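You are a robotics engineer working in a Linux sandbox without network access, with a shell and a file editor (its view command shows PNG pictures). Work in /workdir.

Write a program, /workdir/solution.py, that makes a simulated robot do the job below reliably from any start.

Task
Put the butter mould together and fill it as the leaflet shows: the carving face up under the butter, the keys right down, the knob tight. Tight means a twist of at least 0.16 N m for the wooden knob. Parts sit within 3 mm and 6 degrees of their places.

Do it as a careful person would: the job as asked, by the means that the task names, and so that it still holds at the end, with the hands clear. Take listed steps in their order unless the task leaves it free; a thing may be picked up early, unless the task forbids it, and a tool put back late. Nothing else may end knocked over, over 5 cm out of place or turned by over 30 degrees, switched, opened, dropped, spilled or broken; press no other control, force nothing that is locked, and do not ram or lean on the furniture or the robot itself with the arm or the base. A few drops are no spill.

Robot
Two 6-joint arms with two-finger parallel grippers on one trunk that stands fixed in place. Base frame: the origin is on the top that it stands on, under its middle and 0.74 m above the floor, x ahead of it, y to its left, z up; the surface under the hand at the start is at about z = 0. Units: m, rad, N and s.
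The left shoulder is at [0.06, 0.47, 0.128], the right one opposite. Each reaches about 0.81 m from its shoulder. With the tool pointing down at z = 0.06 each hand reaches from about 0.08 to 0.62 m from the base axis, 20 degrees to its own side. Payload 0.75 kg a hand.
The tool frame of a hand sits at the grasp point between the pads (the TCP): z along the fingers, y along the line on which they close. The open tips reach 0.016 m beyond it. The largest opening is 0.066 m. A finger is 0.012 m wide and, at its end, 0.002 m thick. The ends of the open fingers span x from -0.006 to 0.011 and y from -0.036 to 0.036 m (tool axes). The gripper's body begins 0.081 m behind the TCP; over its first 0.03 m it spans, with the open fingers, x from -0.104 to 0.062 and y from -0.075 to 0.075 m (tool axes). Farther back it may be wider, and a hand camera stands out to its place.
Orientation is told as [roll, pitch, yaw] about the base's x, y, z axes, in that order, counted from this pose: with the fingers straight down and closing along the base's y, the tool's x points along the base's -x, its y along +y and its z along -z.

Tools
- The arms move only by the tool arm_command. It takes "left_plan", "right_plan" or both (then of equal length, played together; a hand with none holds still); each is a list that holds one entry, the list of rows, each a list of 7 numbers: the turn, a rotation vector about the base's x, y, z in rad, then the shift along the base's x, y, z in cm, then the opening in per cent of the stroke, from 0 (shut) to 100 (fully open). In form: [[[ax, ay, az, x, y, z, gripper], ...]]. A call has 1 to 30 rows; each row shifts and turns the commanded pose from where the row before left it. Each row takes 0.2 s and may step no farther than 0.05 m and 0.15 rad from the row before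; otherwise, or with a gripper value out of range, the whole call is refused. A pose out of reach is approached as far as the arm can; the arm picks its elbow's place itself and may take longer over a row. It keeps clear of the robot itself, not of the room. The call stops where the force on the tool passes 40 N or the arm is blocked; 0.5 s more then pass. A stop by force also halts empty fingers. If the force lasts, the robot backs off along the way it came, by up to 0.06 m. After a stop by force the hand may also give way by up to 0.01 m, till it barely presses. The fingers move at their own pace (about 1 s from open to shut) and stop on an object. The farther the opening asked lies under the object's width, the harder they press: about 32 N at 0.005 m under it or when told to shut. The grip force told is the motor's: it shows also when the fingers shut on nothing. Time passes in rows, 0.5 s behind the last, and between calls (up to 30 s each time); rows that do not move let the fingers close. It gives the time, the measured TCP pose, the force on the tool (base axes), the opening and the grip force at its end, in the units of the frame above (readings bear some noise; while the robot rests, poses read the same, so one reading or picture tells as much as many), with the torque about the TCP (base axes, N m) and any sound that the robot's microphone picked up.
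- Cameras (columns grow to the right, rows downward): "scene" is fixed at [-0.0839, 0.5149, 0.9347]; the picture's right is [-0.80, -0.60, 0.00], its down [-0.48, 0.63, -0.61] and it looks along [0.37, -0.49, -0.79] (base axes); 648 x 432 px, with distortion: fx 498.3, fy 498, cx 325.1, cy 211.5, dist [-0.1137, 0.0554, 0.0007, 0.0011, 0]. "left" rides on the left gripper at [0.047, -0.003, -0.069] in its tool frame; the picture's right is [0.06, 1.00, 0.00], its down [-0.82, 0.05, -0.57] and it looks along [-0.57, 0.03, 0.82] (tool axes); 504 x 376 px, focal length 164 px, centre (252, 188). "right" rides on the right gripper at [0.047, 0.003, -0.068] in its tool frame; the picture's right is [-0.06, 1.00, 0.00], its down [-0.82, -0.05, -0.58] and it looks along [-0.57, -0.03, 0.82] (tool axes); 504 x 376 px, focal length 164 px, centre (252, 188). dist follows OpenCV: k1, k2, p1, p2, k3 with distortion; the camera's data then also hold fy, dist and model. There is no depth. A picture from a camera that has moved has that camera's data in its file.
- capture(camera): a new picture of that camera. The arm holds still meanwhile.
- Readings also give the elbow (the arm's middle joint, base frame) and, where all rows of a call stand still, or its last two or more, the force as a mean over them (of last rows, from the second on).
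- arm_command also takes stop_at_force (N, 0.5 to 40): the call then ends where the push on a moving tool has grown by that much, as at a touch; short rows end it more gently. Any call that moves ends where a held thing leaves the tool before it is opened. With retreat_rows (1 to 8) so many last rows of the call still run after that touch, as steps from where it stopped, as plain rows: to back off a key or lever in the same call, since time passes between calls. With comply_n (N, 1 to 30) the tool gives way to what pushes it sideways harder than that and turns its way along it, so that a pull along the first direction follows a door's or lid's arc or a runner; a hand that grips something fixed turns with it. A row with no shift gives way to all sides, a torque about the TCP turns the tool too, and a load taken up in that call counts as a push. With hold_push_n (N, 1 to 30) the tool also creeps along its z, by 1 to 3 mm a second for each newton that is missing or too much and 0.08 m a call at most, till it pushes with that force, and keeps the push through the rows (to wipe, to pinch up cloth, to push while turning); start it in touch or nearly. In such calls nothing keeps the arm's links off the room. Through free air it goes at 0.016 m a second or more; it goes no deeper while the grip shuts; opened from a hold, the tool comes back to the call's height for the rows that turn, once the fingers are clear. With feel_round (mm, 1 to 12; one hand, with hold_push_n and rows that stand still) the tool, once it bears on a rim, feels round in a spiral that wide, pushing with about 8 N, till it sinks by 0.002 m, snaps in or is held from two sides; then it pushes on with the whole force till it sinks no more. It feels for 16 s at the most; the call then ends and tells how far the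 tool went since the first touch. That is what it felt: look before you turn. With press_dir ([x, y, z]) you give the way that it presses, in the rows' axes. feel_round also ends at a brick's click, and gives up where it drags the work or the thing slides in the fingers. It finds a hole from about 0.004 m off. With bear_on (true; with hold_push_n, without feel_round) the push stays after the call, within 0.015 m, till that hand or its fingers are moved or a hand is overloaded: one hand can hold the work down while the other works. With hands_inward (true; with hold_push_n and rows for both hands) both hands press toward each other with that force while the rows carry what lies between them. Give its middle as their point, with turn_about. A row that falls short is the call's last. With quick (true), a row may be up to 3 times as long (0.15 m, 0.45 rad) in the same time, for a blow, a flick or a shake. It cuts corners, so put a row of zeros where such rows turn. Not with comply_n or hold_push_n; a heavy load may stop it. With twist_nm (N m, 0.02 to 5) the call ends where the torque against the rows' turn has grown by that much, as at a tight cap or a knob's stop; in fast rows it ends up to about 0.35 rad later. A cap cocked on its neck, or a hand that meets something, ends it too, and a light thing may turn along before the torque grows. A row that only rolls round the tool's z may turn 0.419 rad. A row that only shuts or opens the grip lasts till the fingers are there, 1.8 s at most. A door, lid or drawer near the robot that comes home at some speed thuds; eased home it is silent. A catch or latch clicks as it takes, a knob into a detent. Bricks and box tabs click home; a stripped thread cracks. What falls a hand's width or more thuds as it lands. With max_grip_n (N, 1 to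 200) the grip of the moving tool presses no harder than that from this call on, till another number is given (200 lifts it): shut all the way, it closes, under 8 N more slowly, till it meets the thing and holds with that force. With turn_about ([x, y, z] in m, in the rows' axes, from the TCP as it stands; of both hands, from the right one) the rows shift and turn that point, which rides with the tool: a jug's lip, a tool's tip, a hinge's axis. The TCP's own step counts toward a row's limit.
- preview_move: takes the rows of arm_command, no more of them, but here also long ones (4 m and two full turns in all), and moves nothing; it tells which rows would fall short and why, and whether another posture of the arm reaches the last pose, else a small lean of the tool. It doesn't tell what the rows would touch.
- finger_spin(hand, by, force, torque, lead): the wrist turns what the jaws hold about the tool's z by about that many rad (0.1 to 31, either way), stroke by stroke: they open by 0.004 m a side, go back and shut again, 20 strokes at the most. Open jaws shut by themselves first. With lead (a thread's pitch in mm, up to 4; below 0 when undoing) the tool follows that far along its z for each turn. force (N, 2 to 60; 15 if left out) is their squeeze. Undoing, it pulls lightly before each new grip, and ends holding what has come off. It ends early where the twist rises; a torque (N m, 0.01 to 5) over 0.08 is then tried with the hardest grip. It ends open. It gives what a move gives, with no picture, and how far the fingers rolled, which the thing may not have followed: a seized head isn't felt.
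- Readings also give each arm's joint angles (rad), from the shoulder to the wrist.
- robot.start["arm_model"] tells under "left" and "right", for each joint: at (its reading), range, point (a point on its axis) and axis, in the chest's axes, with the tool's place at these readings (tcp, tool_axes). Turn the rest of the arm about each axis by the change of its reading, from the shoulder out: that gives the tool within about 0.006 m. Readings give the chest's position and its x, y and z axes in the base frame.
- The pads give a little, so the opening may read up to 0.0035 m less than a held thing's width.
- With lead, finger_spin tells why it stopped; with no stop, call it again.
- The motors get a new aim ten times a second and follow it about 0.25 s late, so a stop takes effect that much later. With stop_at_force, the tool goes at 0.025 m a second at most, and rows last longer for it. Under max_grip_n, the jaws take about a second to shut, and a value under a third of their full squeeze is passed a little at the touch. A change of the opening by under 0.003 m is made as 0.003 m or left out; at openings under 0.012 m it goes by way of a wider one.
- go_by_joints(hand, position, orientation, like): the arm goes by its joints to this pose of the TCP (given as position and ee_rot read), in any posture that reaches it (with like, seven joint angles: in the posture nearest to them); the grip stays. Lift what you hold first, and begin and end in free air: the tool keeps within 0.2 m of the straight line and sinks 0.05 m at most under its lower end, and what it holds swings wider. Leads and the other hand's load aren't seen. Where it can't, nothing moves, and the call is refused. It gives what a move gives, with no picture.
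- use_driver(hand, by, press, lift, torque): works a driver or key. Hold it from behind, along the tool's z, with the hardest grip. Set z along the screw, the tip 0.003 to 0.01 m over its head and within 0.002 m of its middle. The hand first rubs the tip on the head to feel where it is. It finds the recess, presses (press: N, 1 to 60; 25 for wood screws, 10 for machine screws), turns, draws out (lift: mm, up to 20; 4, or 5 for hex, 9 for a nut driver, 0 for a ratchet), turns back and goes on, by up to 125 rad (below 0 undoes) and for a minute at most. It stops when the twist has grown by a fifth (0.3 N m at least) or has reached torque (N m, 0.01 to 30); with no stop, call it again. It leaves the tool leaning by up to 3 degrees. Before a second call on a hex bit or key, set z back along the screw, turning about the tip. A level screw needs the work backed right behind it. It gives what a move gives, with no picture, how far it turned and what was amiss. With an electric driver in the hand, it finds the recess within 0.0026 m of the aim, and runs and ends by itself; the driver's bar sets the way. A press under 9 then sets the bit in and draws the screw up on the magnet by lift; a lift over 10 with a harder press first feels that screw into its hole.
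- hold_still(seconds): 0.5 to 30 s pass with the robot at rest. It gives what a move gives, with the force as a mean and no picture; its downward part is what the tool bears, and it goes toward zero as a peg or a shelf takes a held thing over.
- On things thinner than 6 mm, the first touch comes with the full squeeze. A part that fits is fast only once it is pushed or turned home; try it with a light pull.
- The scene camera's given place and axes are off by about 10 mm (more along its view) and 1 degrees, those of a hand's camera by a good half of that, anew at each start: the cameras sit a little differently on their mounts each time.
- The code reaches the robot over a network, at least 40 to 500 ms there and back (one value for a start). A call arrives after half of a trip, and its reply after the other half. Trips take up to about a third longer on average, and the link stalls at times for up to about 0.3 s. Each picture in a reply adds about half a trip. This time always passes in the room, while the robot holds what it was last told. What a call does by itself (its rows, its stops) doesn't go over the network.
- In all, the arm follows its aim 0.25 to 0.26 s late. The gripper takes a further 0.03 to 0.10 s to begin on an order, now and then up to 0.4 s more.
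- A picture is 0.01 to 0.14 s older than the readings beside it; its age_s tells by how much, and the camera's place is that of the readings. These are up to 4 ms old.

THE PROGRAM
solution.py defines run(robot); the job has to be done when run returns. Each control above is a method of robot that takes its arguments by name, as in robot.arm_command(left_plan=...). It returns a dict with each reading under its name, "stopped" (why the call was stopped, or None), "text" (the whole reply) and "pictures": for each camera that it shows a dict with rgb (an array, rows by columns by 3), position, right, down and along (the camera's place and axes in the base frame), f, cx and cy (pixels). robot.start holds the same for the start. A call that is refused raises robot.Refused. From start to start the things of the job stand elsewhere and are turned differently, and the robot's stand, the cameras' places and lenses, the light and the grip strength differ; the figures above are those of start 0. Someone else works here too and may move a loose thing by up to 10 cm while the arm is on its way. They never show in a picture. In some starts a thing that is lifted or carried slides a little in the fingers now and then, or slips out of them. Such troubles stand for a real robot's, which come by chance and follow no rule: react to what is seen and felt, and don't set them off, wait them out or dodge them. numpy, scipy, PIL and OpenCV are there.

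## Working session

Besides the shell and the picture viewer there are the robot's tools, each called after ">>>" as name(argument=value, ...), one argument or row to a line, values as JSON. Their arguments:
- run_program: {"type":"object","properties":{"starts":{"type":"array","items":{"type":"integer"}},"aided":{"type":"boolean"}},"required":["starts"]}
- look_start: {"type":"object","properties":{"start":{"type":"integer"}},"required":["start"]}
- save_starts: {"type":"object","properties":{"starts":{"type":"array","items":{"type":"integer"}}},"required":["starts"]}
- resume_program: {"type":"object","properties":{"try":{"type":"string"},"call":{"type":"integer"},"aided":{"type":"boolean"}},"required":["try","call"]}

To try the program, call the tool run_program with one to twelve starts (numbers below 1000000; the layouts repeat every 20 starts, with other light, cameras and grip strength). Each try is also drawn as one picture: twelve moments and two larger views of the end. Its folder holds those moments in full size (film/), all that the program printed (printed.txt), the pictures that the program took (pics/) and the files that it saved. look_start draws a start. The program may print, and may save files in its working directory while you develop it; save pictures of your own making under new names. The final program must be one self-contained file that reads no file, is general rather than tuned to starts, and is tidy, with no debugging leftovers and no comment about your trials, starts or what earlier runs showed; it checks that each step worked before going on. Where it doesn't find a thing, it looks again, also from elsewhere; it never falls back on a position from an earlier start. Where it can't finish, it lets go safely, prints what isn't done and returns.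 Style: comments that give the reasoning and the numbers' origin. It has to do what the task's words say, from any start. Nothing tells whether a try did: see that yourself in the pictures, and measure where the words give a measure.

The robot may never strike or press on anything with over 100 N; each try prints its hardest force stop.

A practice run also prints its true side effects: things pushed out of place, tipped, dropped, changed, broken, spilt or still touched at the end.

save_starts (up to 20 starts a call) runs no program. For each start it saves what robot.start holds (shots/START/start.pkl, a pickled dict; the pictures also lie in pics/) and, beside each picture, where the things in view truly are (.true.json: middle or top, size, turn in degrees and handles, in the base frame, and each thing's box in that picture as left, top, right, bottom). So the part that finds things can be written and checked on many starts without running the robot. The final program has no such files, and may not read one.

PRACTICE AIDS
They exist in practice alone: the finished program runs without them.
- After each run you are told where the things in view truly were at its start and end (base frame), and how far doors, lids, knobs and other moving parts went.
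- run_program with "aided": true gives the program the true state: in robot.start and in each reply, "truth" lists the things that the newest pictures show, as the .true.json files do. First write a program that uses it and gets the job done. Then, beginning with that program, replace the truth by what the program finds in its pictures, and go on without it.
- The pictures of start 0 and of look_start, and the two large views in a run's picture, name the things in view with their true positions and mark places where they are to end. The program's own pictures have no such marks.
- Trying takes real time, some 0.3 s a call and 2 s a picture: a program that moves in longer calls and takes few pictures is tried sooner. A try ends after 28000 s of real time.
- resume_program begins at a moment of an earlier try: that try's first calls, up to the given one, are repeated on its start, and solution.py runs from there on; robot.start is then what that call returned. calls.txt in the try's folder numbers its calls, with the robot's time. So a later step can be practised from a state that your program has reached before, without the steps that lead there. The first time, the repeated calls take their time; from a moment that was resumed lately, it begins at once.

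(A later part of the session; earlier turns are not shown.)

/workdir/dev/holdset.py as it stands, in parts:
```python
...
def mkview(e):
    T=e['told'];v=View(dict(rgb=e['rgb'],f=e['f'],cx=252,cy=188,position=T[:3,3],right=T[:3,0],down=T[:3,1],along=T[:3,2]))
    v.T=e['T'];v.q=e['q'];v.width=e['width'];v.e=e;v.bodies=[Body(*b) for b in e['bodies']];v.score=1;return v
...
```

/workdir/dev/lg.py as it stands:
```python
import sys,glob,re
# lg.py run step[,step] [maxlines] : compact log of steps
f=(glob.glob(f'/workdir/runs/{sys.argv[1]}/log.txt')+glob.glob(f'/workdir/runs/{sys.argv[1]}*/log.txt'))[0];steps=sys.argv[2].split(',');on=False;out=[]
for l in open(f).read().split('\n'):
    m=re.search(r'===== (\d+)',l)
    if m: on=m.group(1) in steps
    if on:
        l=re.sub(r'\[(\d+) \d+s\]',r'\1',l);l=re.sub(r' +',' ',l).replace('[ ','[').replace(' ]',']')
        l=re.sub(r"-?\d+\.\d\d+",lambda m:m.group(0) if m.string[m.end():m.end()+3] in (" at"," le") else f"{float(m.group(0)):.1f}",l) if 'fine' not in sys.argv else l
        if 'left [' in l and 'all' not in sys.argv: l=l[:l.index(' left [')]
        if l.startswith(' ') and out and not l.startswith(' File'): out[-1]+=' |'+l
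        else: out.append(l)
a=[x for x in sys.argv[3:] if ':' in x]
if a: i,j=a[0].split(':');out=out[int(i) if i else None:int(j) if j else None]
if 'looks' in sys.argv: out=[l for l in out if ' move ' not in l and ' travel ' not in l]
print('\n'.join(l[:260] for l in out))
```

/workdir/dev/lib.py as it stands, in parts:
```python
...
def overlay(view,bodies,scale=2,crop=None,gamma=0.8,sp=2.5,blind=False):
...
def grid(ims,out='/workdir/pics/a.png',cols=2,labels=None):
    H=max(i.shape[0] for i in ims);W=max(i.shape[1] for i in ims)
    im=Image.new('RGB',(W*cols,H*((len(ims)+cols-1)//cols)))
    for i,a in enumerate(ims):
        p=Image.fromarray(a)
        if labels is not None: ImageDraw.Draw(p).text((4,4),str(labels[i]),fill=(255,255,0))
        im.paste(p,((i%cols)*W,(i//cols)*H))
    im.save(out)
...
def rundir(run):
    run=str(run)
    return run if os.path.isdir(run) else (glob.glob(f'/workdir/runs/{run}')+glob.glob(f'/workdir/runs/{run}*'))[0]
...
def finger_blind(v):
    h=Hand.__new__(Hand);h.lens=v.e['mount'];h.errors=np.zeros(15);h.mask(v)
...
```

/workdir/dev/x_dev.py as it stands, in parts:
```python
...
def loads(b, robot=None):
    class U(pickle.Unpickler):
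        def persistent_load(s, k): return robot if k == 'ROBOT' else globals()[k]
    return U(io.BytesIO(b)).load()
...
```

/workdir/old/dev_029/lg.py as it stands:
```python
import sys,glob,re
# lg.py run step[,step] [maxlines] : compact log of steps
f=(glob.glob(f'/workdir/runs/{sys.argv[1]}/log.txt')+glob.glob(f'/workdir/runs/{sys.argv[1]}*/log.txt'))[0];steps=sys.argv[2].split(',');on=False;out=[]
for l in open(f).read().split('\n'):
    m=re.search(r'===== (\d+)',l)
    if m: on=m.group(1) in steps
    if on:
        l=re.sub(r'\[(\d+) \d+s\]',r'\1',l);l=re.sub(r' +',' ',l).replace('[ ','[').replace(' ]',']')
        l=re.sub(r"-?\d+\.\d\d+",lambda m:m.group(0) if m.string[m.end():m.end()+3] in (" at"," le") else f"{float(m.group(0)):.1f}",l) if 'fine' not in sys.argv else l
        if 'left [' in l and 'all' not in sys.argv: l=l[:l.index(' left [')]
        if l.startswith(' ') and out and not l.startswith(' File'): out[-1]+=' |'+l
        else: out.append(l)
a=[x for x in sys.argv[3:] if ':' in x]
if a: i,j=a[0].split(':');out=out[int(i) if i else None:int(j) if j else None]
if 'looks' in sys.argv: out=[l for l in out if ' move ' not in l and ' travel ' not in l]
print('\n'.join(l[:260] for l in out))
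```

>>> run_program(
  starts=[0,2,3,5,9,12,13,14,16,17,18,19],
  aided=true,
)

```text
start 0: the program ran to its end; ended at 1253 s after 618 calls; force stops 0; side effects: none; picture: runs/032_start0/film.png
truly, at the start (base frame, m): mould plinth middle [0.335, -0.085, 0.011], turned -90.0 degrees; end board middle [0.302, 0.15, 0.045], turned -90.0 degrees; side board middle [0.262, 0.28, 0.041], turned -90.0 degrees; end board middle [0.157, 0.078, 0.035], turned -81.0 degrees; side board middle [0.347, 0.28, 0.041], turned -90.0 degrees; walnut key middle [0.25, -0.255, 0.046], turned -90.0 degrees; walnut key middle [0.25, -0.315, 0.046], turned -90.0 degrees; walnut key middle [0.25, -0.375, 0.046], turned -90.0 degrees; walnut key middle [0.25, -0.435, 0.046], turned -90.0 degrees; carved block middle [0.497, 0.34, 0.016], turned -54.0 degrees; butter block middle [0.365, -0.295, 0.029], turned -90.0 degrees; presser plate middle [0.462, -0.497, 0.032], turned -163.0 degrees; wooden knob middle [0.472, -0.36, 0.027], turned -90.0 degrees; mould board middle [0.362, 0.21, 0.011], turned -90.0 degrees; butter board middle [0.362, -0.38, 0.016], turned -90.0 degrees; butter mould leaflet middle [0.638, -0.063, 0.133], turned -90.0 degrees
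truly, at the end (base frame, m): mould plinth middle [0.336, -0.088, 0.011], turned -90.0 degrees; end board middle [0.336, -0.147, 0.049], turned -91.0 degrees; side board middle [0.371, -0.088, 0.053], turned -90.0 degrees; end board middle [0.337, -0.029, 0.049], turned -90.0 degrees; side board middle [0.301, -0.087, 0.053], turned -90.0 degrees; walnut key middle [0.387, -0.029, 0.066], turned -90.0 degrees; walnut key middle [0.286, -0.029, 0.066], turned 89.0 degrees; walnut key middle [0.386, -0.147, 0.066], turned -90.0 degrees; walnut key middle [0.285, -0.146, 0.066], turned 89.0 degrees; carved block middle [0.337, -0.087, 0.028], turned 90.0 degrees; butter block middle [0.334, -0.089, 0.053], turned -90.0 degrees; presser plate middle [0.336, -0.088, 0.094], turned 88.0 degrees; wooden knob middle [0.336, -0.088, 0.121], turned -150.0 degrees; butter board middle [0.362, -0.38, 0.016], turned -90.0 degrees; mould board middle [0.362, 0.21, 0.011], turned -90.0 degrees
The mould is together and filled, and the knob is tight.
0:survey@0 1:end@43 2:end@95 3:carved@149 4:side@179 5:side@230 6:key@280 7:key@317 8:key@356 9:key@394 10:butter@432 11:presser@465 12:knob@499 13:end@617 t 1252 cpu 117

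start 2: the program ran to its end; ended at 1378 s after 717 calls; force stops 0; side effects: none; picture: runs/032_start2/film.png
truly, at the start (base frame, m): mould plinth middle [0.335, 0.015, 0.011], turned -90.0 degrees; end board middle [0.305, 0.32, 0.045], turned 179.0 degrees; side board middle [0.262, 0.38, 0.041], turned -90.0 degrees; end board middle [0.302, 0.18, 0.045], turned -90.0 degrees; side board middle [0.347, 0.38, 0.041], turned -90.0 degrees; walnut key middle [0.251, -0.155, 0.046], turned -90.0 degrees; walnut key middle [0.25, -0.215, 0.046], turned -90.0 degrees; walnut key middle [0.25, -0.275, 0.046], turned -90.0 degrees; walnut key middle [0.25, -0.335, 0.046], turned -90.0 degrees; carved block middle [0.481, 0.382, 0.016], turned -49.0 degrees; butter block middle [0.365, -0.195, 0.029], turned -90.0 degrees; presser plate middle [0.459, -0.379, 0.032], turned -164.0 degrees; wooden knob middle [0.44, -0.26, 0.027], turned 25.0 degrees; butter board middle [0.362, -0.28, 0.016], turned -90.0 degrees; mould board middle [0.362, 0.31, 0.011], turned -90.0 degrees; butter mould leaflet middle [0.635, 0.015, 0.133], turned -90.0 degrees
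truly, at the end (base frame, m): mould plinth middle [0.334, 0.016, 0.011], turned -90.0 degrees; end board middle [0.334, -0.044, 0.049], turned -90.0 degrees; side board middle [0.369, 0.015, 0.053], turned -90.0 degrees; end board middle [0.334, 0.074, 0.049], turned -90.0 degrees; side board middle [0.299, 0.015, 0.053], turned -90.0 degrees; walnut key middle [0.385, 0.074, 0.066], turned -90.0 degrees; walnut key middle [0.284, 0.074, 0.066], turned 90.0 degrees; walnut key middle [0.384, -0.044, 0.066], turned -90.0 degrees; walnut key middle [0.283, -0.044, 0.066], turned 90.0 degrees; presser plate middle [0.334, 0.016, 0.094], turned -90.0 degrees; wooden knob middle [0.44, -0.26, 0.027], turned 25.0 degrees; mould board middle [0.362, 0.31, 0.011], turned -90.0 degrees; butter mould leaflet middle [0.635, 0.015, 0.133], turned -90.0 degrees; butter board middle [0.362, -0.28, 0.016], turned -90.0 degrees
Trouble: the key is not to be seen in the mould.
Trouble: the key does not go right down.
Trouble: the right arm was stopped in row 6 (right hand): the held thing left the tool; the commanded pose is now the measured one.
Trouble: the key is not to be seen in the mould.
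Trouble: the key was not found.
Trouble: there is no way to take the key.
Trouble: there is no way to take the key.
0:survey@0 1:end@43 2:end@145 3:carved@176 4:side@205 5:side@256 6:key@306 7:key@344 8:key@382 ! 9:search@422 10:review@429 11:key@431 ! 12:review@470 13:key@473 14:key@508 15:butter@547 ! 16:search@559 17:review@566 18:butter@568 19:presser@601 ! 20:search@637 ! 21:search@683 22:review@709 23:key@711 ! 24:review@713 25:key@715 ! 26:review@717 t 1378 cpu 156

start 3: the program ran to its end; ended at 1440 s after 685 calls; force stops 0; side effects: none; picture: runs/032_start3/film.png
truly, at the start (base frame, m): mould plinth middle [0.335, 0.015, 0.011], turned -90.0 degrees; end board middle [0.302, 0.25, 0.045], turned -90.0 degrees; side board middle [0.262, 0.38, 0.041], turned -90.0 degrees; end board middle [0.218, 0.166, 0.045], turned -91.0 degrees; side board middle [0.347, 0.38, 0.041], turned -90.0 degrees; walnut key middle [0.251, -0.155, 0.046], turned -90.0 degrees; walnut key middle [0.25, -0.215, 0.046], turned -90.0 degrees; walnut key middle [0.25, -0.275, 0.046], turned -90.0 degrees; walnut key middle [0.25, -0.335, 0.046], turned -90.0 degrees; carved block middle [0.488, 0.328, 0.016], turned 37.0 degrees; butter block middle [0.463, -0.162, 0.029], turned 114.0 degrees; presser plate middle [0.389, -0.431, 0.032], turned -168.0 degrees; wooden knob middle [0.472, -0.26, 0.027], turned -90.0 degrees; butter board middle [0.362, -0.28, 0.016], turned -90.0 degrees; mould board middle [0.362, 0.31, 0.011], turned -90.0 degrees; butter mould leaflet middle [0.635, 0.015, 0.133], turned -90.0 degrees
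truly, at the end (base frame, m): mould plinth middle [0.333, 0.017, 0.011], turned -91.0 degrees; end board middle [0.332, -0.042, 0.049], turned -91.0 degrees; side board middle [0.368, 0.017, 0.053], turned 89.0 degrees; end board middle [0.333, 0.076, 0.049], turned -91.0 degrees; side board middle [0.298, 0.018, 0.053], turned -91.0 degrees; walnut key middle [0.384, 0.076, 0.066], turned -91.0 degrees; walnut key middle [0.283, 0.077, 0.066], turned 89.0 degrees; walnut key middle [0.383, -0.042, 0.066], turned -91.0 degrees; walnut key middle [0.282, -0.041, 0.066], turned 89.0 degrees; butter block middle [0.331, 0.016, 0.053], turned 89.0 degrees; presser plate middle [0.333, 0.018, 0.094], turned -91.0 degrees; wooden knob middle [0.333, 0.018, 0.121], turned 100.0 degrees; mould board middle [0.362, 0.31, 0.011], turned -90.0 degrees; butter board middle [0.362, -0.28, 0.016], turned -90.0 degrees
Trouble: the presser does not go right down.
The mould is together and filled, and the knob is tight.
0:survey@0 1:end@43 2:end@75 3:carved@106 4:side@136 5:side@227 6:key@284 7:key@322 8:key@360 9:key@398 10:butter@457 11:presser@489 ! 12:review@518 13:presser@521 14:knob@546 15:end@684 t 1440 cpu 132

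start 5: the program ran to its end; ended at 1259 s after 675 calls; force stops 0; side effects: none; picture: runs/032_start5/film.png
truly, at the start (base frame, m): mould plinth middle [0.335, 0.015, 0.011], turned -90.0 degrees; end board middle [0.301, 0.412, 0.045], turned 2.0 degrees; side board middle [0.262, 0.38, 0.041], turned -90.0 degrees; end board middle [0.302, 0.18, 0.045], turned -90.0 degrees; side board middle [0.347, 0.38, 0.041], turned -90.0 degrees; walnut key middle [0.251, -0.155, 0.046], turned -90.0 degrees; walnut key middle [0.25, -0.215, 0.046], turned -90.0 degrees; walnut key middle [0.25, -0.275, 0.046], turned -90.0 degrees; walnut key middle [0.25, -0.335, 0.046], turned -90.0 degrees; carved block middle [0.482, 0.341, 0.016], turned 61.0 degrees; butter block middle [0.472, -0.088, 0.027], turned 88.0 degrees; presser plate middle [0.385, -0.388, 0.032], turned -15.0 degrees; wooden knob middle [0.472, -0.26, 0.027], turned -90.0 degrees; mould board middle [0.362, 0.31, 0.011], turned -90.0 degrees; butter board middle [0.362, -0.28, 0.016], turned -90.0 degrees; butter mould leaflet middle [0.635, 0.015, 0.133], turned -90.0 degrees
truly, at the end (base frame, m): mould plinth middle [0.333, 0.015, 0.011], turned -89.0 degrees; end board middle [0.333, -0.045, 0.049], turned -90.0 degrees; side board middle [0.368, 0.014, 0.053], turned -90.0 degrees; end board middle [0.333, 0.073, 0.049], turned -90.0 degrees; side board middle [0.298, 0.014, 0.053], turned -90.0 degrees; walnut key middle [0.383, 0.074, 0.066], turned -90.0 degrees; walnut key middle [0.282, 0.072, 0.066], turned 90.0 degrees; walnut key middle [0.384, -0.045, 0.066], turned -90.0 degrees; walnut key middle [0.283, -0.045, 0.066], turned 90.0 degrees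; butter block middle [0.331, 0.012, 0.053], turned 90.0 degrees; presser plate middle [0.333, 0.013, 0.094], turned 89.0 degrees; wooden knob middle [0.333, 0.013, 0.121], turned -108.0 degrees; mould board middle [0.362, 0.31, 0.011], turned -90.0 degrees; butter board middle [0.362, -0.28, 0.016], turned -90.0 degrees
Trouble: the right arm was stopped in row 7 (right hand): the held thing left the tool; the commanded pose is now the measured one.
The mould is together and filled, and the knob is tight.
0:survey@0 1:end@43 2:end@75 3:carved@106 4:side@137 5:side@220 6:key@271 7:key@309 8:key@354 9:key@392 10:butter@438 ! 11:search@450 12:review@457 13:butter@459 14:presser@492 15:knob@527 16:end@674 t 1258 cpu 124

start 9: the program ran to its end; ended at 1300 s after 626 calls; force stops 0; side effects: bm butter is still touched; picture: runs/032_start9/film.png
truly, at the start (base frame, m): mould plinth middle [0.335, -0.085, 0.011], turned -90.0 degrees; end board middle [0.302, 0.15, 0.045], turned -90.0 degrees; side board middle [0.262, 0.28, 0.041], turned -90.0 degrees; end board middle [0.22, 0.358, 0.045], turned 173.0 degrees; side board middle [0.347, 0.28, 0.041], turned -90.0 degrees; walnut key middle [0.251, -0.255, 0.046], turned -90.0 degrees; walnut key middle [0.25, -0.315, 0.046], turned -90.0 degrees; walnut key middle [0.25, -0.375, 0.046], turned -90.0 degrees; walnut key middle [0.25, -0.435, 0.046], turned -90.0 degrees; carved block middle [0.455, 0.205, 0.016], turned -96.0 degrees; butter block middle [0.464, -0.269, 0.029], turned 92.0 degrees; presser plate middle [0.328, -0.543, 0.032], turned -115.0 degrees; wooden knob middle [0.386, -0.362, 0.027], turned 60.0 degrees; butter board middle [0.362, -0.38, 0.016], turned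 -90.0 degrees; mould board middle [0.362, 0.21, 0.011], turned -90.0 degrees; butter mould leaflet middle [0.635, -0.085, 0.133], turned -90.0 degrees
truly, at the end (base frame, m): mould plinth middle [0.336, -0.088, 0.011], turned -91.0 degrees; end board middle [0.337, -0.029, 0.049], turned -91.0 degrees; side board middle [0.37, -0.089, 0.053], turned -91.0 degrees; end board middle [0.335, -0.147, 0.049], turned 89.0 degrees; side board middle [0.301, -0.088, 0.053], turned -90.0 degrees; walnut key middle [0.387, -0.03, 0.066], turned -91.0 degrees; walnut key middle [0.286, -0.029, 0.066], turned 89.0 degrees; walnut key middle [0.386, -0.148, 0.066], turned -91.0 degrees; walnut key middle [0.285, -0.147, 0.066], turned 90.0 degrees; carved block middle [0.336, -0.088, 0.028], turned -90.0 degrees; butter block middle [0.335, -0.089, 0.121], turned 90.0 degrees; presser plate middle [0.328, -0.543, 0.032], turned -115.0 degrees; wooden knob middle [0.386, -0.362, 0.027], turned 60.0 degrees; butter mould leaflet middle [0.635, -0.085, 0.133], turned -90.0 degrees; butter board middle [0.362, -0.38, 0.016], turned -90.0 degrees; mould board middle [0.362, 0.21, 0.011], turned -90.0 degrees
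Trouble: the carved block is not where it was.
Trouble: the carved block does not go right down.
Trouble: the left arm was stopped in row 7 (left hand): the held thing left the tool; the commanded pose is now the measured one.
Trouble: the end board is not in its seat.
Trouble: the left arm was stopped in row 1 (left hand): the held thing left the tool; the commanded pose is now the measured one.
Trouble: the butter does not go right down.
Trouble: the butter does not go right down.
0:survey@0 1:end@43 2:end@76 3:carved@107 ! 4:search@113 5:review@120 6:carved@122 ! 7:review@149 8:carved@153 ! 9:search@165 10:review@173 ! 11:review@177 12:end@179 13:carved@211 14:side@240 ! 15:search@289 16:review@297 17:side@299 18:side@365 19:key@416 20:key@455 21:key@493 22:key@531 23:butter@570 ! 24:review@601 25:butter@604 ! 26:review@626 t 1300 cpu 130

start 12: the program ran to its end; ended at 1254 s after 650 calls; force stops 0; side effects: none; picture: runs/032_start12/film.png
truly, at the start (base frame, m): mould plinth middle [0.335, 0.015, 0.011], turned -90.0 degrees; end board middle [0.302, 0.25, 0.045], turned -90.0 degrees; side board middle [0.262, 0.38, 0.041], turned -90.0 degrees; end board middle [0.302, 0.18, 0.045], turned -90.0 degrees; side board middle [0.347, 0.38, 0.041], turned -90.0 degrees; walnut key middle [0.251, -0.155, 0.046], turned -90.0 degrees; walnut key middle [0.25, -0.215, 0.046], turned -90.0 degrees; walnut key middle [0.25, -0.275, 0.046], turned -90.0 degrees; walnut key middle [0.25, -0.335, 0.046], turned -90.0 degrees; carved block middle [0.468, 0.261, 0.016], turned 127.0 degrees; butter block middle [0.404, -0.15, 0.029], turned 176.0 degrees; presser plate middle [0.346, -0.379, 0.032], turned -77.0 degrees; wooden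 knob middle [0.438, -0.272, 0.027], turned -167.0 degrees; butter board middle [0.362, -0.28, 0.016], turned -90.0 degrees; mould board middle [0.362, 0.31, 0.011], turned -90.0 degrees; butter mould leaflet middle [0.635, 0.015, 0.133], turned -90.0 degrees
truly, at the end (base frame, m): mould plinth middle [0.336, 0.013, 0.011], turned -90.0 degrees; end board middle [0.335, -0.047, 0.049], turned -90.0 degrees; side board middle [0.37, 0.012, 0.053], turned -90.0 degrees; end board middle [0.336, 0.071, 0.049], turned -90.0 degrees; side board middle [0.301, 0.012, 0.053], turned -90.0 degrees; walnut key middle [0.386, 0.071, 0.066], turned -90.0 degrees; walnut key middle [0.285, 0.072, 0.066], turned 90.0 degrees; walnut key middle [0.386, -0.047, 0.066], turned -90.0 degrees; walnut key middle [0.285, -0.046, 0.066], turned 90.0 degrees; presser plate middle [0.335, 0.012, 0.094], turned -91.0 degrees; wooden knob middle [0.335, 0.012, 0.121], turned 17.0 degrees; mould board middle [0.362, 0.31, 0.011], turned -90.0 degrees; butter board middle [0.362, -0.28, 0.016], turned -90.0 degrees
Trouble: the presser is not where it was.
Trouble: the right arm was stopped in row 7 (right hand): the held thing left the tool; the commanded pose is now the measured one.
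The mould is together and filled, and the knob is tight.
0:survey@0 1:end@43 2:end@81 3:carved@112 4:side@142 5:side@200 6:key@251 7:key@289 8:key@328 9:key@365 10:butter@403 11:presser@436 ! 12:search@443 13:review@450 14:presser@452 ! 15:search@465 16:review@472 17:presser@474 18:knob@508 19:end@649 t 1254 cpu 123

start 13: the program ran to its end; ended at 1368 s after 638 calls; force stops 0; side effects: none; picture: runs/032_start13/film.png
truly, at the start (base frame, m): mould plinth middle [0.335, 0.015, 0.011], turned -90.0 degrees; end board middle [0.302, 0.25, 0.045], turned -90.0 degrees; side board middle [0.262, 0.38, 0.041], turned -90.0 degrees; end board middle [0.162, 0.149, 0.035], turned -73.0 degrees; side board middle [0.347, 0.38, 0.041], turned -90.0 degrees; walnut key middle [0.251, -0.155, 0.046], turned -90.0 degrees; walnut key middle [0.25, -0.215, 0.046], turned -90.0 degrees; walnut key middle [0.25, -0.275, 0.046], turned -90.0 degrees; walnut key middle [0.25, -0.335, 0.046], turned -90.0 degrees; carved block middle [0.481, 0.289, 0.016], turned 110.0 degrees; butter block middle [0.343, -0.184, 0.029], turned 176.0 degrees; presser plate middle [0.37, -0.377, 0.032], turned 83.0 degrees; wooden knob middle [0.472, -0.26, 0.027], turned -90.0 degrees; mould board middle [0.362, 0.31, 0.011], turned -90.0 degrees; butter board middle [0.362, -0.28, 0.016], turned -90.0 degrees; butter mould leaflet middle [0.637, 0.004, 0.133], turned -90.0 degrees
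truly, at the end (base frame, m): mould plinth middle [0.335, 0.015, 0.011], turned -90.0 degrees; end board middle [0.334, -0.044, 0.049], turned -90.0 degrees; side board middle [0.37, 0.015, 0.053], turned -90.0 degrees; end board middle [0.335, 0.074, 0.049], turned -90.0 degrees; side board middle [0.3, 0.015, 0.053], turned -90.0 degrees; walnut key middle [0.385, 0.074, 0.066], turned -90.0 degrees; walnut key middle [0.285, 0.074, 0.066], turned 90.0 degrees; walnut key middle [0.385, -0.045, 0.066], turned -90.0 degrees; walnut key middle [0.284, -0.044, 0.066], turned 90.0 degrees; presser plate middle [0.334, 0.015, 0.094], turned 89.0 degrees; wooden knob middle [0.334, 0.015, 0.121], turned 66.0 degrees; mould board middle [0.361, 0.31, 0.011], turned -90.0 degrees; butter board middle [0.362, -0.28, 0.016], turned -90.0 degrees
Trouble: the carved block is not where it was.
The mould is together and filled, and the knob is tight.
0:survey@0 1:end@43 2:end@75 3:carved@106 ! 4:search@114 5:review@121 6:carved@123 7:side@152 8:side@202 9:key@253 10:key@298 11:key@337 12:key@387 13:butter@426 14:presser@460 15:knob@494 16:end@637 t 1368 cpu 126

start 14: the program ran to its end; ended at 1635 s after 822 calls; force stops 0; side effects: none; picture: runs/032_start14/film.png
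truly, at the start (base frame, m): mould plinth middle [0.335, -0.085, 0.011], turned -90.0 degrees; end board middle [0.302, 0.15, 0.045], turned -90.0 degrees; side board middle [0.262, 0.28, 0.041], turned -90.0 degrees; end board middle [0.213, 0.063, 0.045], turned -86.0 degrees; side board middle [0.347, 0.28, 0.041], turned -90.0 degrees; walnut key middle [0.251, -0.255, 0.046], turned -90.0 degrees; walnut key middle [0.25, -0.315, 0.046], turned -90.0 degrees; walnut key middle [0.25, -0.375, 0.046], turned -90.0 degrees; walnut key middle [0.25, -0.435, 0.046], turned -90.0 degrees; carved block middle [0.452, 0.179, 0.016], turned -149.0 degrees; butter block middle [0.386, -0.299, 0.029], turned 28.0 degrees; presser plate middle [0.467, -0.463, 0.032], turned -109.0 degrees; wooden knob middle [0.472, -0.36, 0.027], turned -90.0 degrees; butter board middle [0.362, -0.38, 0.016], turned -90.0 degrees; mould board middle [0.362, 0.21, 0.011], turned -90.0 degrees; butter mould leaflet middle [0.635, -0.085, 0.133], turned -90.0 degrees
truly, at the end (base frame, m): mould plinth middle [0.333, -0.081, 0.011], turned -89.0 degrees; end board middle [0.332, -0.022, 0.049], turned -89.0 degrees; side board middle [0.367, -0.081, 0.053], turned 91.0 degrees; end board middle [0.333, -0.141, 0.049], turned -89.0 degrees; side board middle [0.298, -0.082, 0.053], turned -89.0 degrees; walnut key middle [0.382, -0.022, 0.066], turned -89.0 degrees; walnut key middle [0.281, -0.023, 0.066], turned 91.0 degrees; walnut key middle [0.383, -0.14, 0.066], turned -89.0 degrees; walnut key middle [0.282, -0.141, 0.066], turned 91.0 degrees; presser plate middle [0.331, -0.08, 0.094], turned -89.0 degrees; wooden knob middle [0.324, -0.167, 0.04], turned -179.0 degrees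; butter board middle [0.362, -0.38, 0.016], turned -90.0 degrees; mould board middle [0.36, 0.21, 0.011], turned -90.0 degrees
Trouble: the side board is not in its seat.
Trouble: the knob is not in its seat.
Trouble: the fingers have not closed well on the knob.
Trouble: the knob was not found.
Trouble: the knob was not found.
Trouble: the knob was not found.
Trouble: the knob was not found.
0:survey@0 1:end@43 2:end@76 3:carved@128 4:side@159 ! 5:review@253 6:side@255 7:side@307 8:key@372 9:key@410 10:key@448 11:key@486 12:butter@525 13:presser@558 14:knob@591 ! 15:review@623 16:knob@626 ! 17:search@635 ! 18:search@681 ! 19:search@728 ! 20:search@775 ! 21:search@822 t 1635 cpu 180

start 16: the program ran to its end; ended at 1697 s after 782 calls; force stops 0; side effects: bm key3 is still touched; picture: runs/032_start16/film.png
truly, at the start (base frame, m): mould plinth middle [0.335, 0.065, 0.011], turned -90.0 degrees; end board middle [0.302, 0.3, 0.045], turned -90.0 degrees; side board middle [0.262, 0.43, 0.041], turned -90.0 degrees; end board middle [0.302, 0.23, 0.045], turned -90.0 degrees; side board middle [0.347, 0.43, 0.041], turned -90.0 degrees; walnut key middle [0.251, -0.105, 0.046], turned -90.0 degrees; walnut key middle [0.25, -0.165, 0.046], turned -90.0 degrees; walnut key middle [0.25, -0.225, 0.046], turned -90.0 degrees; walnut key middle [0.25, -0.285, 0.046], turned -90.0 degrees; carved block middle [0.486, 0.485, 0.016], turned -4.0 degrees; butter block middle [0.355, -0.134, 0.029], turned 77.0 degrees; presser plate middle [0.404, -0.332, 0.032], turned 173.0 degrees; wooden knob middle [0.472, -0.21, 0.027], turned -90.0 degrees; mould board middle [0.362, 0.36, 0.011], turned -90.0 degrees; butter board middle [0.362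, -0.23, 0.016], turned -90.0 degrees; butter mould leaflet middle [0.635, 0.065, 0.133], turned -90.0 degrees
truly, at the end (base frame, m): mould plinth middle [0.331, 0.072, 0.011], turned -88.0 degrees; end board middle [0.329, 0.131, 0.049], turned -88.0 degrees; side board middle [0.365, 0.074, 0.053], turned 92.0 degrees; end board middle [0.333, 0.013, 0.049], turned -88.0 degrees; side board middle [0.296, 0.071, 0.053], turned -88.0 degrees; walnut key middle [0.278, 0.129, 0.066], turned 92.0 degrees; walnut key middle [0.383, 0.016, 0.066], turned -88.0 degrees; walnut key middle [0.383, 0.011, 0.177], turned -90.0 degrees; walnut key middle [0.282, 0.012, 0.066], turned 92.0 degrees; butter block middle [0.332, 0.071, 0.053], turned 93.0 degrees; presser plate middle [0.404, -0.332, 0.032], turned 173.0 degrees; mould board middle [0.362, 0.36, 0.011], turned -90.0 degrees; butter mould leaflet middle [0.635, 0.065, 0.133], turned -90.0 degrees; butter board middle [0.362, -0.23, 0.016], turned -90.0 degrees
Trouble: the side board is not in its seat.
Trouble: the side board is not in its seat.
Trouble: the key does not go right down.
Trouble: the key does not go right down.
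Trouble: the key is not to be seen in the mould.
Trouble: the key was not found.
Trouble: the key does not go in.
0:survey@0 1:end@43 2:end@75 3:carved@106 4:side@135 ! 5:review@220 6:side@222 ! 7:review@276 8:side@278 9:side@330 10:key@381 11:key@440 12:key@484 13:key@528 ! 14:review@563 15:key@566 ! 16:review@591 17:key@594 18:butter@624 ! 19:search@658 ! 20:search@705 21:review@713 22:key@715 ! 23:review@782 t 1697 cpu 155

start 17: the program ran to its end; ended at 1292 s after 629 calls; force stops 0; side effects: none; picture: runs/032_start17/film.png
truly, at the start (base frame, m): mould plinth middle [0.335, 0.015, 0.011], turned -90.0 degrees; end board middle [0.305, 0.304, 0.045], turned -3.0 degrees; side board middle [0.262, 0.38, 0.041], turned -90.0 degrees; end board middle [0.178, 0.141, 0.035], turned 161.0 degrees; side board middle [0.347, 0.38, 0.041], turned -90.0 degrees; walnut key middle [0.251, -0.155, 0.046], turned -90.0 degrees; walnut key middle [0.25, -0.215, 0.046], turned -90.0 degrees; walnut key middle [0.25, -0.275, 0.046], turned -90.0 degrees; walnut key middle [0.25, -0.335, 0.046], turned -90.0 degrees; carved block middle [0.419, 0.388, 0.016], turned -10.0 degrees; butter block middle [0.411, -0.189, 0.029], turned 180.0 degrees; presser plate middle [0.358, -0.409, 0.032], turned -10.0 degrees; wooden knob middle [0.472, -0.26, 0.027], turned -90.0 degrees; butter board middle [0.362, -0.28, 0.016], turned -90.0 degrees; mould board middle [0.362, 0.31, 0.011], turned -90.0 degrees; butter mould leaflet middle [0.635, 0.015, 0.133], turned -90.0 degrees
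truly, at the end (base frame, m): mould plinth middle [0.333, 0.017, 0.011], turned -90.0 degrees; end board middle [0.333, -0.041, 0.049], turned -90.0 degrees; side board middle [0.368, 0.018, 0.053], turned -90.0 degrees; end board middle [0.333, 0.077, 0.049], turned 90.0 degrees; side board middle [0.298, 0.018, 0.053], turned -90.0 degrees; walnut key middle [0.383, 0.077, 0.066], turned -90.0 degrees; walnut key middle [0.282, 0.077, 0.066], turned 90.0 degrees; walnut key middle [0.383, -0.042, 0.066], turned -90.0 degrees; walnut key middle [0.283, -0.041, 0.066], turned 90.0 degrees; presser plate middle [0.332, 0.019, 0.094], turned 90.0 degrees; wooden knob middle [0.332, 0.019, 0.121], turned 104.0 degrees; mould board middle [0.362, 0.31, 0.011], turned -90.0 degrees; butter board middle [0.362, -0.28, 0.016], turned -90.0 degrees
The mould is together and filled, and the knob is tight.
0:survey@0 1:end@43 2:end@75 3:carved@106 4:side@135 5:side@222 6:key@272 7:key@311 8:key@349 9:key@386 10:butter@425 11:presser@457 12:knob@490 13:end@628 t 1292 cpu 118

start 18: the program ran to its end; ended at 1153 s after 628 calls; force stops 0; side effects: bm key3 is still touched; picture: runs/032_start18/film.png
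truly, at the start (base frame, m): mould plinth middle [0.335, 0.015, 0.011], turned -90.0 degrees; end board middle [0.302, 0.25, 0.045], turned -90.0 degrees; side board middle [0.262, 0.38, 0.041], turned -90.0 degrees; end board middle [0.302, 0.18, 0.045], turned -90.0 degrees; side board middle [0.347, 0.38, 0.041], turned -90.0 degrees; walnut key middle [0.251, -0.155, 0.046], turned -90.0 degrees; walnut key middle [0.25, -0.215, 0.046], turned -90.0 degrees; walnut key middle [0.25, -0.275, 0.046], turned -90.0 degrees; walnut key middle [0.25, -0.335, 0.046], turned -90.0 degrees; carved block middle [0.49, 0.342, 0.016], turned 102.0 degrees; butter block middle [0.425, -0.164, 0.029], turned -2.0 degrees; presser plate middle [0.401, -0.341, 0.032], turned -94.0 degrees; wooden knob middle [0.472, -0.26, 0.027], turned -90.0 degrees; butter board middle [0.362, -0.28, 0.016], turned -90.0 degrees; mould board middle [0.362, 0.31, 0.011], turned -90.0 degrees; butter mould leaflet middle [0.635, 0.015, 0.133], turned -90.0 degrees
truly, at the end (base frame, m): mould plinth middle [0.335, 0.014, 0.011], turned -90.0 degrees; end board middle [0.209, -0.415, 0.157], turned 177.0 degrees; side board middle [0.261, -0.451, 0.132], turned -3.0 degrees; end board middle [0.307, -0.42, 0.091], turned 177.0 degrees; side board middle [0.259, -0.382, 0.124], turned 177.0 degrees; walnut key middle [0.318, -0.468, 0.111], turned 177.0 degrees; walnut key middle [0.315, -0.368, 0.099], turned -3.0 degrees; walnut key middle [0.223, -0.464, 0.185], turned 178.0 degrees; walnut key middle [0.217, -0.363, 0.166], turned -3.0 degrees; carved block middle [0.333, 0.008, 0.028], turned -90.0 degrees; butter block middle [0.333, 0.006, 0.053], turned 91.0 degrees; presser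 plate middle [0.334, -0.001, 0.094], turned -88.0 degrees; wooden knob middle [0.471, -0.26, 0.027], turned -90.0 degrees; mould board middle [0.362, 0.31, 0.011], turned -90.0 degrees; butter board middle [0.361, -0.28, 0.016], turned -90.0 degrees
Trouble: the key does not go right down.
Trouble: the key is not in its seat.
Trouble: the key is not in its seat.
Trouble: the mould is not as it was.
Trouble: the side board is not to be seen in the mould.
Trouble: the side board was not found.
Trouble: the side board was not found.
0:survey@0 1:end@43 2:end@75 3:carved@106 4:side@136 5:side@201 6:key@252 ! 7:review@282 8:key@285 9:key@315 10:key@368 11:key@406 12:butter@444 ! 13:review@478 14:key@480 15:presser@518 ! 16:review@553 17:key@555 ! 18:review@569 ! 19:search@574 ! 20:search@601 ! 21:search@628 t 1153 cpu 151

start 19: the program ran to its end; ended at 1488 s after 746 calls; force stops 0; side effects: none; picture: runs/032_start19/film.png
truly, at the start (base frame, m): mould plinth middle [0.335, -0.085, 0.011], turned -90.0 degrees; end board middle [0.302, 0.15, 0.045], turned -90.0 degrees; side board middle [0.262, 0.28, 0.041], turned -90.0 degrees; end board middle [0.297, 0.376, 0.045], turned -175.0 degrees; side board middle [0.347, 0.28, 0.041], turned -90.0 degrees; walnut key middle [0.25, -0.255, 0.046], turned -90.0 degrees; walnut key middle [0.25, -0.315, 0.046], turned -90.0 degrees; walnut key middle [0.25, -0.375, 0.046], turned -90.0 degrees; walnut key middle [0.25, -0.435, 0.046], turned -90.0 degrees; carved block middle [0.505, 0.196, 0.016], turned 136.0 degrees; butter block middle [0.365, -0.295, 0.029], turned -90.0 degrees; presser plate middle [0.508, -0.456, 0.032], turned -131.0 degrees; wooden knob middle [0.472,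 -0.36, 0.027], turned -90.0 degrees; mould board middle [0.362, 0.21, 0.011], turned -90.0 degrees; butter board middle [0.362, -0.38, 0.016], turned -90.0 degrees; butter mould leaflet middle [0.635, -0.085, 0.133], turned -90.0 degrees
truly, at the end (base frame, m): mould plinth middle [0.335, -0.086, 0.011], turned -89.0 degrees; end board middle [0.336, -0.145, 0.049], turned -90.0 degrees; side board middle [0.37, -0.086, 0.053], turned -90.0 degrees; end board middle [0.335, -0.027, 0.049], turned -90.0 degrees; side board middle [0.301, -0.086, 0.053], turned -90.0 degrees; walnut key middle [0.386, -0.027, 0.066], turned -90.0 degrees; walnut key middle [0.285, -0.027, 0.066], turned 90.0 degrees; walnut key middle [0.386, -0.145, 0.066], turned -90.0 degrees; walnut key middle [0.285, -0.145, 0.066], turned 90.0 degrees; carved block middle [0.335, -0.086, 0.028], turned 90.0 degrees; presser plate middle [0.335, -0.086, 0.094], turned -91.0 degrees; wooden knob middle [0.335, -0.086, 0.121], turned -152.0 degrees; butter board middle [0.362, -0.38, 0.016], turned -90.0 degrees; mould board middle [0.362, 0.21, 0.011], turned -90.0 degrees
Trouble: the butter is not where it was.
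Trouble: the butter does not go right down.
Trouble: the key is not in its seat.
The mould is together and filled, and the knob is tight.
0:survey@0 1:end@43 2:end@75 3:carved@107 4:side@136 5:side@203 6:key@284 7:key@322 8:key@361 9:key@413 10:butter@452 ! 11:search@460 12:review@467 13:butter@469 ! 14:review@497 15:butter@500 ! 16:review@529 17:key@531 18:presser@569 19:knob@604 20:end@745 t 1488 cpu 135
```

```bash
cd /workdir && for x in "2 8" "2 19" "16 18" "18 12" "18 15" "19 15"; do set -- $x; echo "--- $x"; python3 dev/lg.py 032_start$1 $2 looks fine | grep -v bring | tail -n 6 | cut -c1-230; done
```

```text
--- 2 8
418 true walnut [0.396, -0.031, 0.058] -92.0 13;
418 look#114 0.73 | mould 0.81 at [-0.17 0.27 -0.24] | si [0.27 -0.27 -0. 0.49 0.29 -0.38] | si [-1.14 0.05 0.01 0.22 -0.23 0.11] | ke [0.32 0.04 0.03 -0.29 0.74 -0.05] | ke [-0. 0. -0. -0. 0. -0.] | ke [0.04 -0.06 -0.01 0.48 -0.0
420 look#115 0.77 | mould 0.83 at [-0.91 0.46 -0.37] | si [0.03 -0.69 0.02 0.04 0.2 -0.55] | si [-0.67 -0.27 0.06 0.18 -0.31 0.28] | ke [0.09 -0.14 0. 0.53 0.17 -0.08] | ke [-0.7 -0.04 -0.01 0.45 -0.69 -0.67] | ke [-0. 0.04 -0. -0
420 wide key 413.80 to 428.01 at [1.96 -0.06 3.94 4.01 -1.16 0.4]
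420 TROUBLE the key is not to be seen in the mould
421 grip 76 -> 66.0 0.0
--- 2 19
633 look#173 0.82 | mould 0.84 at [-0.48 -1.24 -0.26] | si [0.14 -0.02 -0.06 0.56 0.92 0.25] | si [-0.38 0. -0.04 0.91 -1.13 -0.14] | ke [0. 0. 0. 0. 0. -0.] | ke [-0. 0. 0. -0. 0. -0.] | ke [-0.55 -0.21 0.12 0.53 -1.17 -0.02] | e
635 look#174 0.80 | mould 0.84 at [-0.85 0.34 -0.32] | si [0.2 -0.34 -0.01 -0.19 0.72 -0.08] | si [-1.25 -0.67 0.06 0.25 -0.32 0.07] | ke [0.1 -0.01 0.01 -0.01 0.2 -0.] | ke [-0.66 -0.1 -0.01 0.1 -0.82 -0.48] | ke [-0.64 -0.2 0.02
635 confirmed presser 0.80 at n 471
635 wide key 449.10 to 476.30 at [2.53 -1.92 -0.19 -1.3 -0.93 -2.87]
635 TROUBLE the key is not to be seen in the mould
636 grip 76 -> 66.0 0.0
--- 16 18
654 true butter [0.332, 0.07, 0.053] 92.0 0;
654 look#174 0.66 | mould 0.75 at [-4.86 5.71 1.52] | si [0.38 0.11 0.17 0.05 -0.14 0.54] | si [-0.3 0.04 0.1 -0.11 -0.26 0.54] | ke [-0.11 0.04 0.01 -0.3 -0.1 0.28] | ke [0.4 -0.47 0.02 -0.48 1.24 -0.8] | ke [0.23 0.16 0.06 -0.8 
656 look#175 0.74 | mould 0.78 at [-5.03 6.35 1.72] | si [0.44 -0.1 0.1 -0.43 0.04 -0.15] | si [0.39 -0.17 0.1 -0.04 -0.42 0.17] | ke [-0.27 0.22 -0.04 -0.36 0.15 -1.01] | ke [0.21 -0.04 0.03 0.05 0.59 -0.33] | ke [0.09 0.11 0.03 
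656 wide key 358.70 to 386.93 at [-1.86 1.01 -1.01 1.25 2.65 4.62]
656 TROUBLE the key is not to be seen in the mould
657 grip 76 -> 66.1 0.1
--- 18 12
474 true butter [0.335, 0.014, 0.053] 89.0 0;
474 look#136 0.74 | mould 0.82 at [0.15 -1.17 -0.25] | si [0.3 0.15 0.15 -0.5 -0.15 0.05] | si [-0.18 -0.08 -0.06 0.39 -0.55 -0.05] | ke [0.05 0.06 0.03 -0.32 0.14 -0.2] | ke [-0.27 0. 0.03 -0.29 -0.45 0.12] | ke [-0.05 0.18 -0.08
476 look#137 0.78 | mould 0.83 at [0.54 -0.54 0.01] | si [-0.13 -0.02 -0.01 -0.03 -0.45 -0.05] | si [-0.45 -0.64 -0.03 0.43 -0.17 0.05] | ke [-0.25 0.01 -0.04 0.19 -0.57 0.1] | ke [-0.49 -0.2 0. -0. 0.02 -0.59] | ke [-0.12 -0.12 -
476 wide key 494.84 to 513.54 at [1.2 0.63 2.56 1.9 1.15 0.82]
476 TROUBLE the key is not in its seat
477 grip 76 -> 65.5 0.1
--- 18 15
547 grip 30 -> 30.4 0.1
549 look#158 0.70 | mould 0.83 at [0.4 -1.63 -0.28] | si [0.19 0. -0.06 0.57 0.99 0.34] | si [-0.31 -0.03 -0.04 0.37 -1. 0.26] | ke [0. 0. -0. 0. -0. 0.] | ke [-0. 0. -0. 0. 0. 0.] | ke [0.24 0.37 -0.03 0.78 0.51 0.55] | ke [-0.22
551 look#159 0.77 | mould 0.85 at [0.45 -0.61 0.03] | si [0.12 -0. -0.03 0. 1.01 -0.06] | si [-0.62 -0.68 -0.04 0.47 -0.33 0.1] | ke [0.14 -0.12 0. 0.27 0.24 0.21] | ke [-0.52 -0.15 0.01 -0.04 -0.37 -0.04] | ke [0.15 -0.17 0.02 0.
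551 wide key 480.42 to 515.51 at [0.95 -1.59 0.06 -0.42 4.76 -1.22]
551 TROUBLE the key is not in its seat
552 grip 76 -> 66.1 0.2
--- 19 15
525 true butter [0.334, -0.088, 0.053] -88.0 0;
525 look#148 0.74 | mould 0.81 at [1.29 -3.07 0.27] | si [0.78 0.12 0.01 0.11 0.5 0.3] | si [-0.29 0.08 -0.01 0.29 -0.94 0.12] | ke [-0.24 -0.02 -0.02 0.15 -0.57 -0.02] | ke [-0.09 -0.04 -0. 0.2 -0.25 -0.07] | ke [0.49 -0.02 0.03 
527 look#149 0.77 | mould 0.81 at [1.31 -1.02 0.31] | si [0.52 -0.16 0.05 -0.33 0.48 -0.18] | si [-0.98 -0.92 0.06 -0.12 -0.18 0.16] | ke [0.23 -0.19 0.02 0.77 0.5 -0.05] | ke [-0.48 -0.31 -0.02 0.79 -0.74 -0.14] | ke [0.26 -0.13 
527 wide key 408.87 to 440.91 at [2.15 -0.18 -0.04 1.57 0.2 0.16]
527 TROUBLE the key is not in its seat
528 grip 76 -> 66.0 0.1
```

```bash
cd /workdir && cat > dev/ms.py <<'E'
exec(open('/workdir/dev/holdset.py').read())
# ms.py scale crop|- [both|raw] run:idx,idx run:idx ...
sc=float(sys.argv[1]);crop=tuple(map(int,sys.argv[2].split(','))) if ',' in sys.argv[2] else None;ims=[];lab=[]
for a in sys.argv[3:]:
    if ':' not in a: continue
    r,idx=a.split(':');E=loads(open(rundir(r)+'/views.pkl','rb').read())
    for i in map(int,idx.split(',')):
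        v=mkview(E[i]);finger_blind(v)
        if 'both' in sys.argv: ims.append(overlay(v,[],sc,crop));lab.append('')
        ims.append(overlay(v,[] if 'raw' in sys.argv else v.bodies,sc,crop));lab.append(f"{r} {i} {v.e['label']}")
c=max(1,min(len(ims),int(2000//ims[0].shape[1])));c-=c%2 if 'both' in sys.argv and c>1 else 0
grid(ims,cols=c,labels=lab)
E
python3 dev/ms.py 1.9 - both 032_start2:174 032_start18:159 
```

```text
(no output)
```

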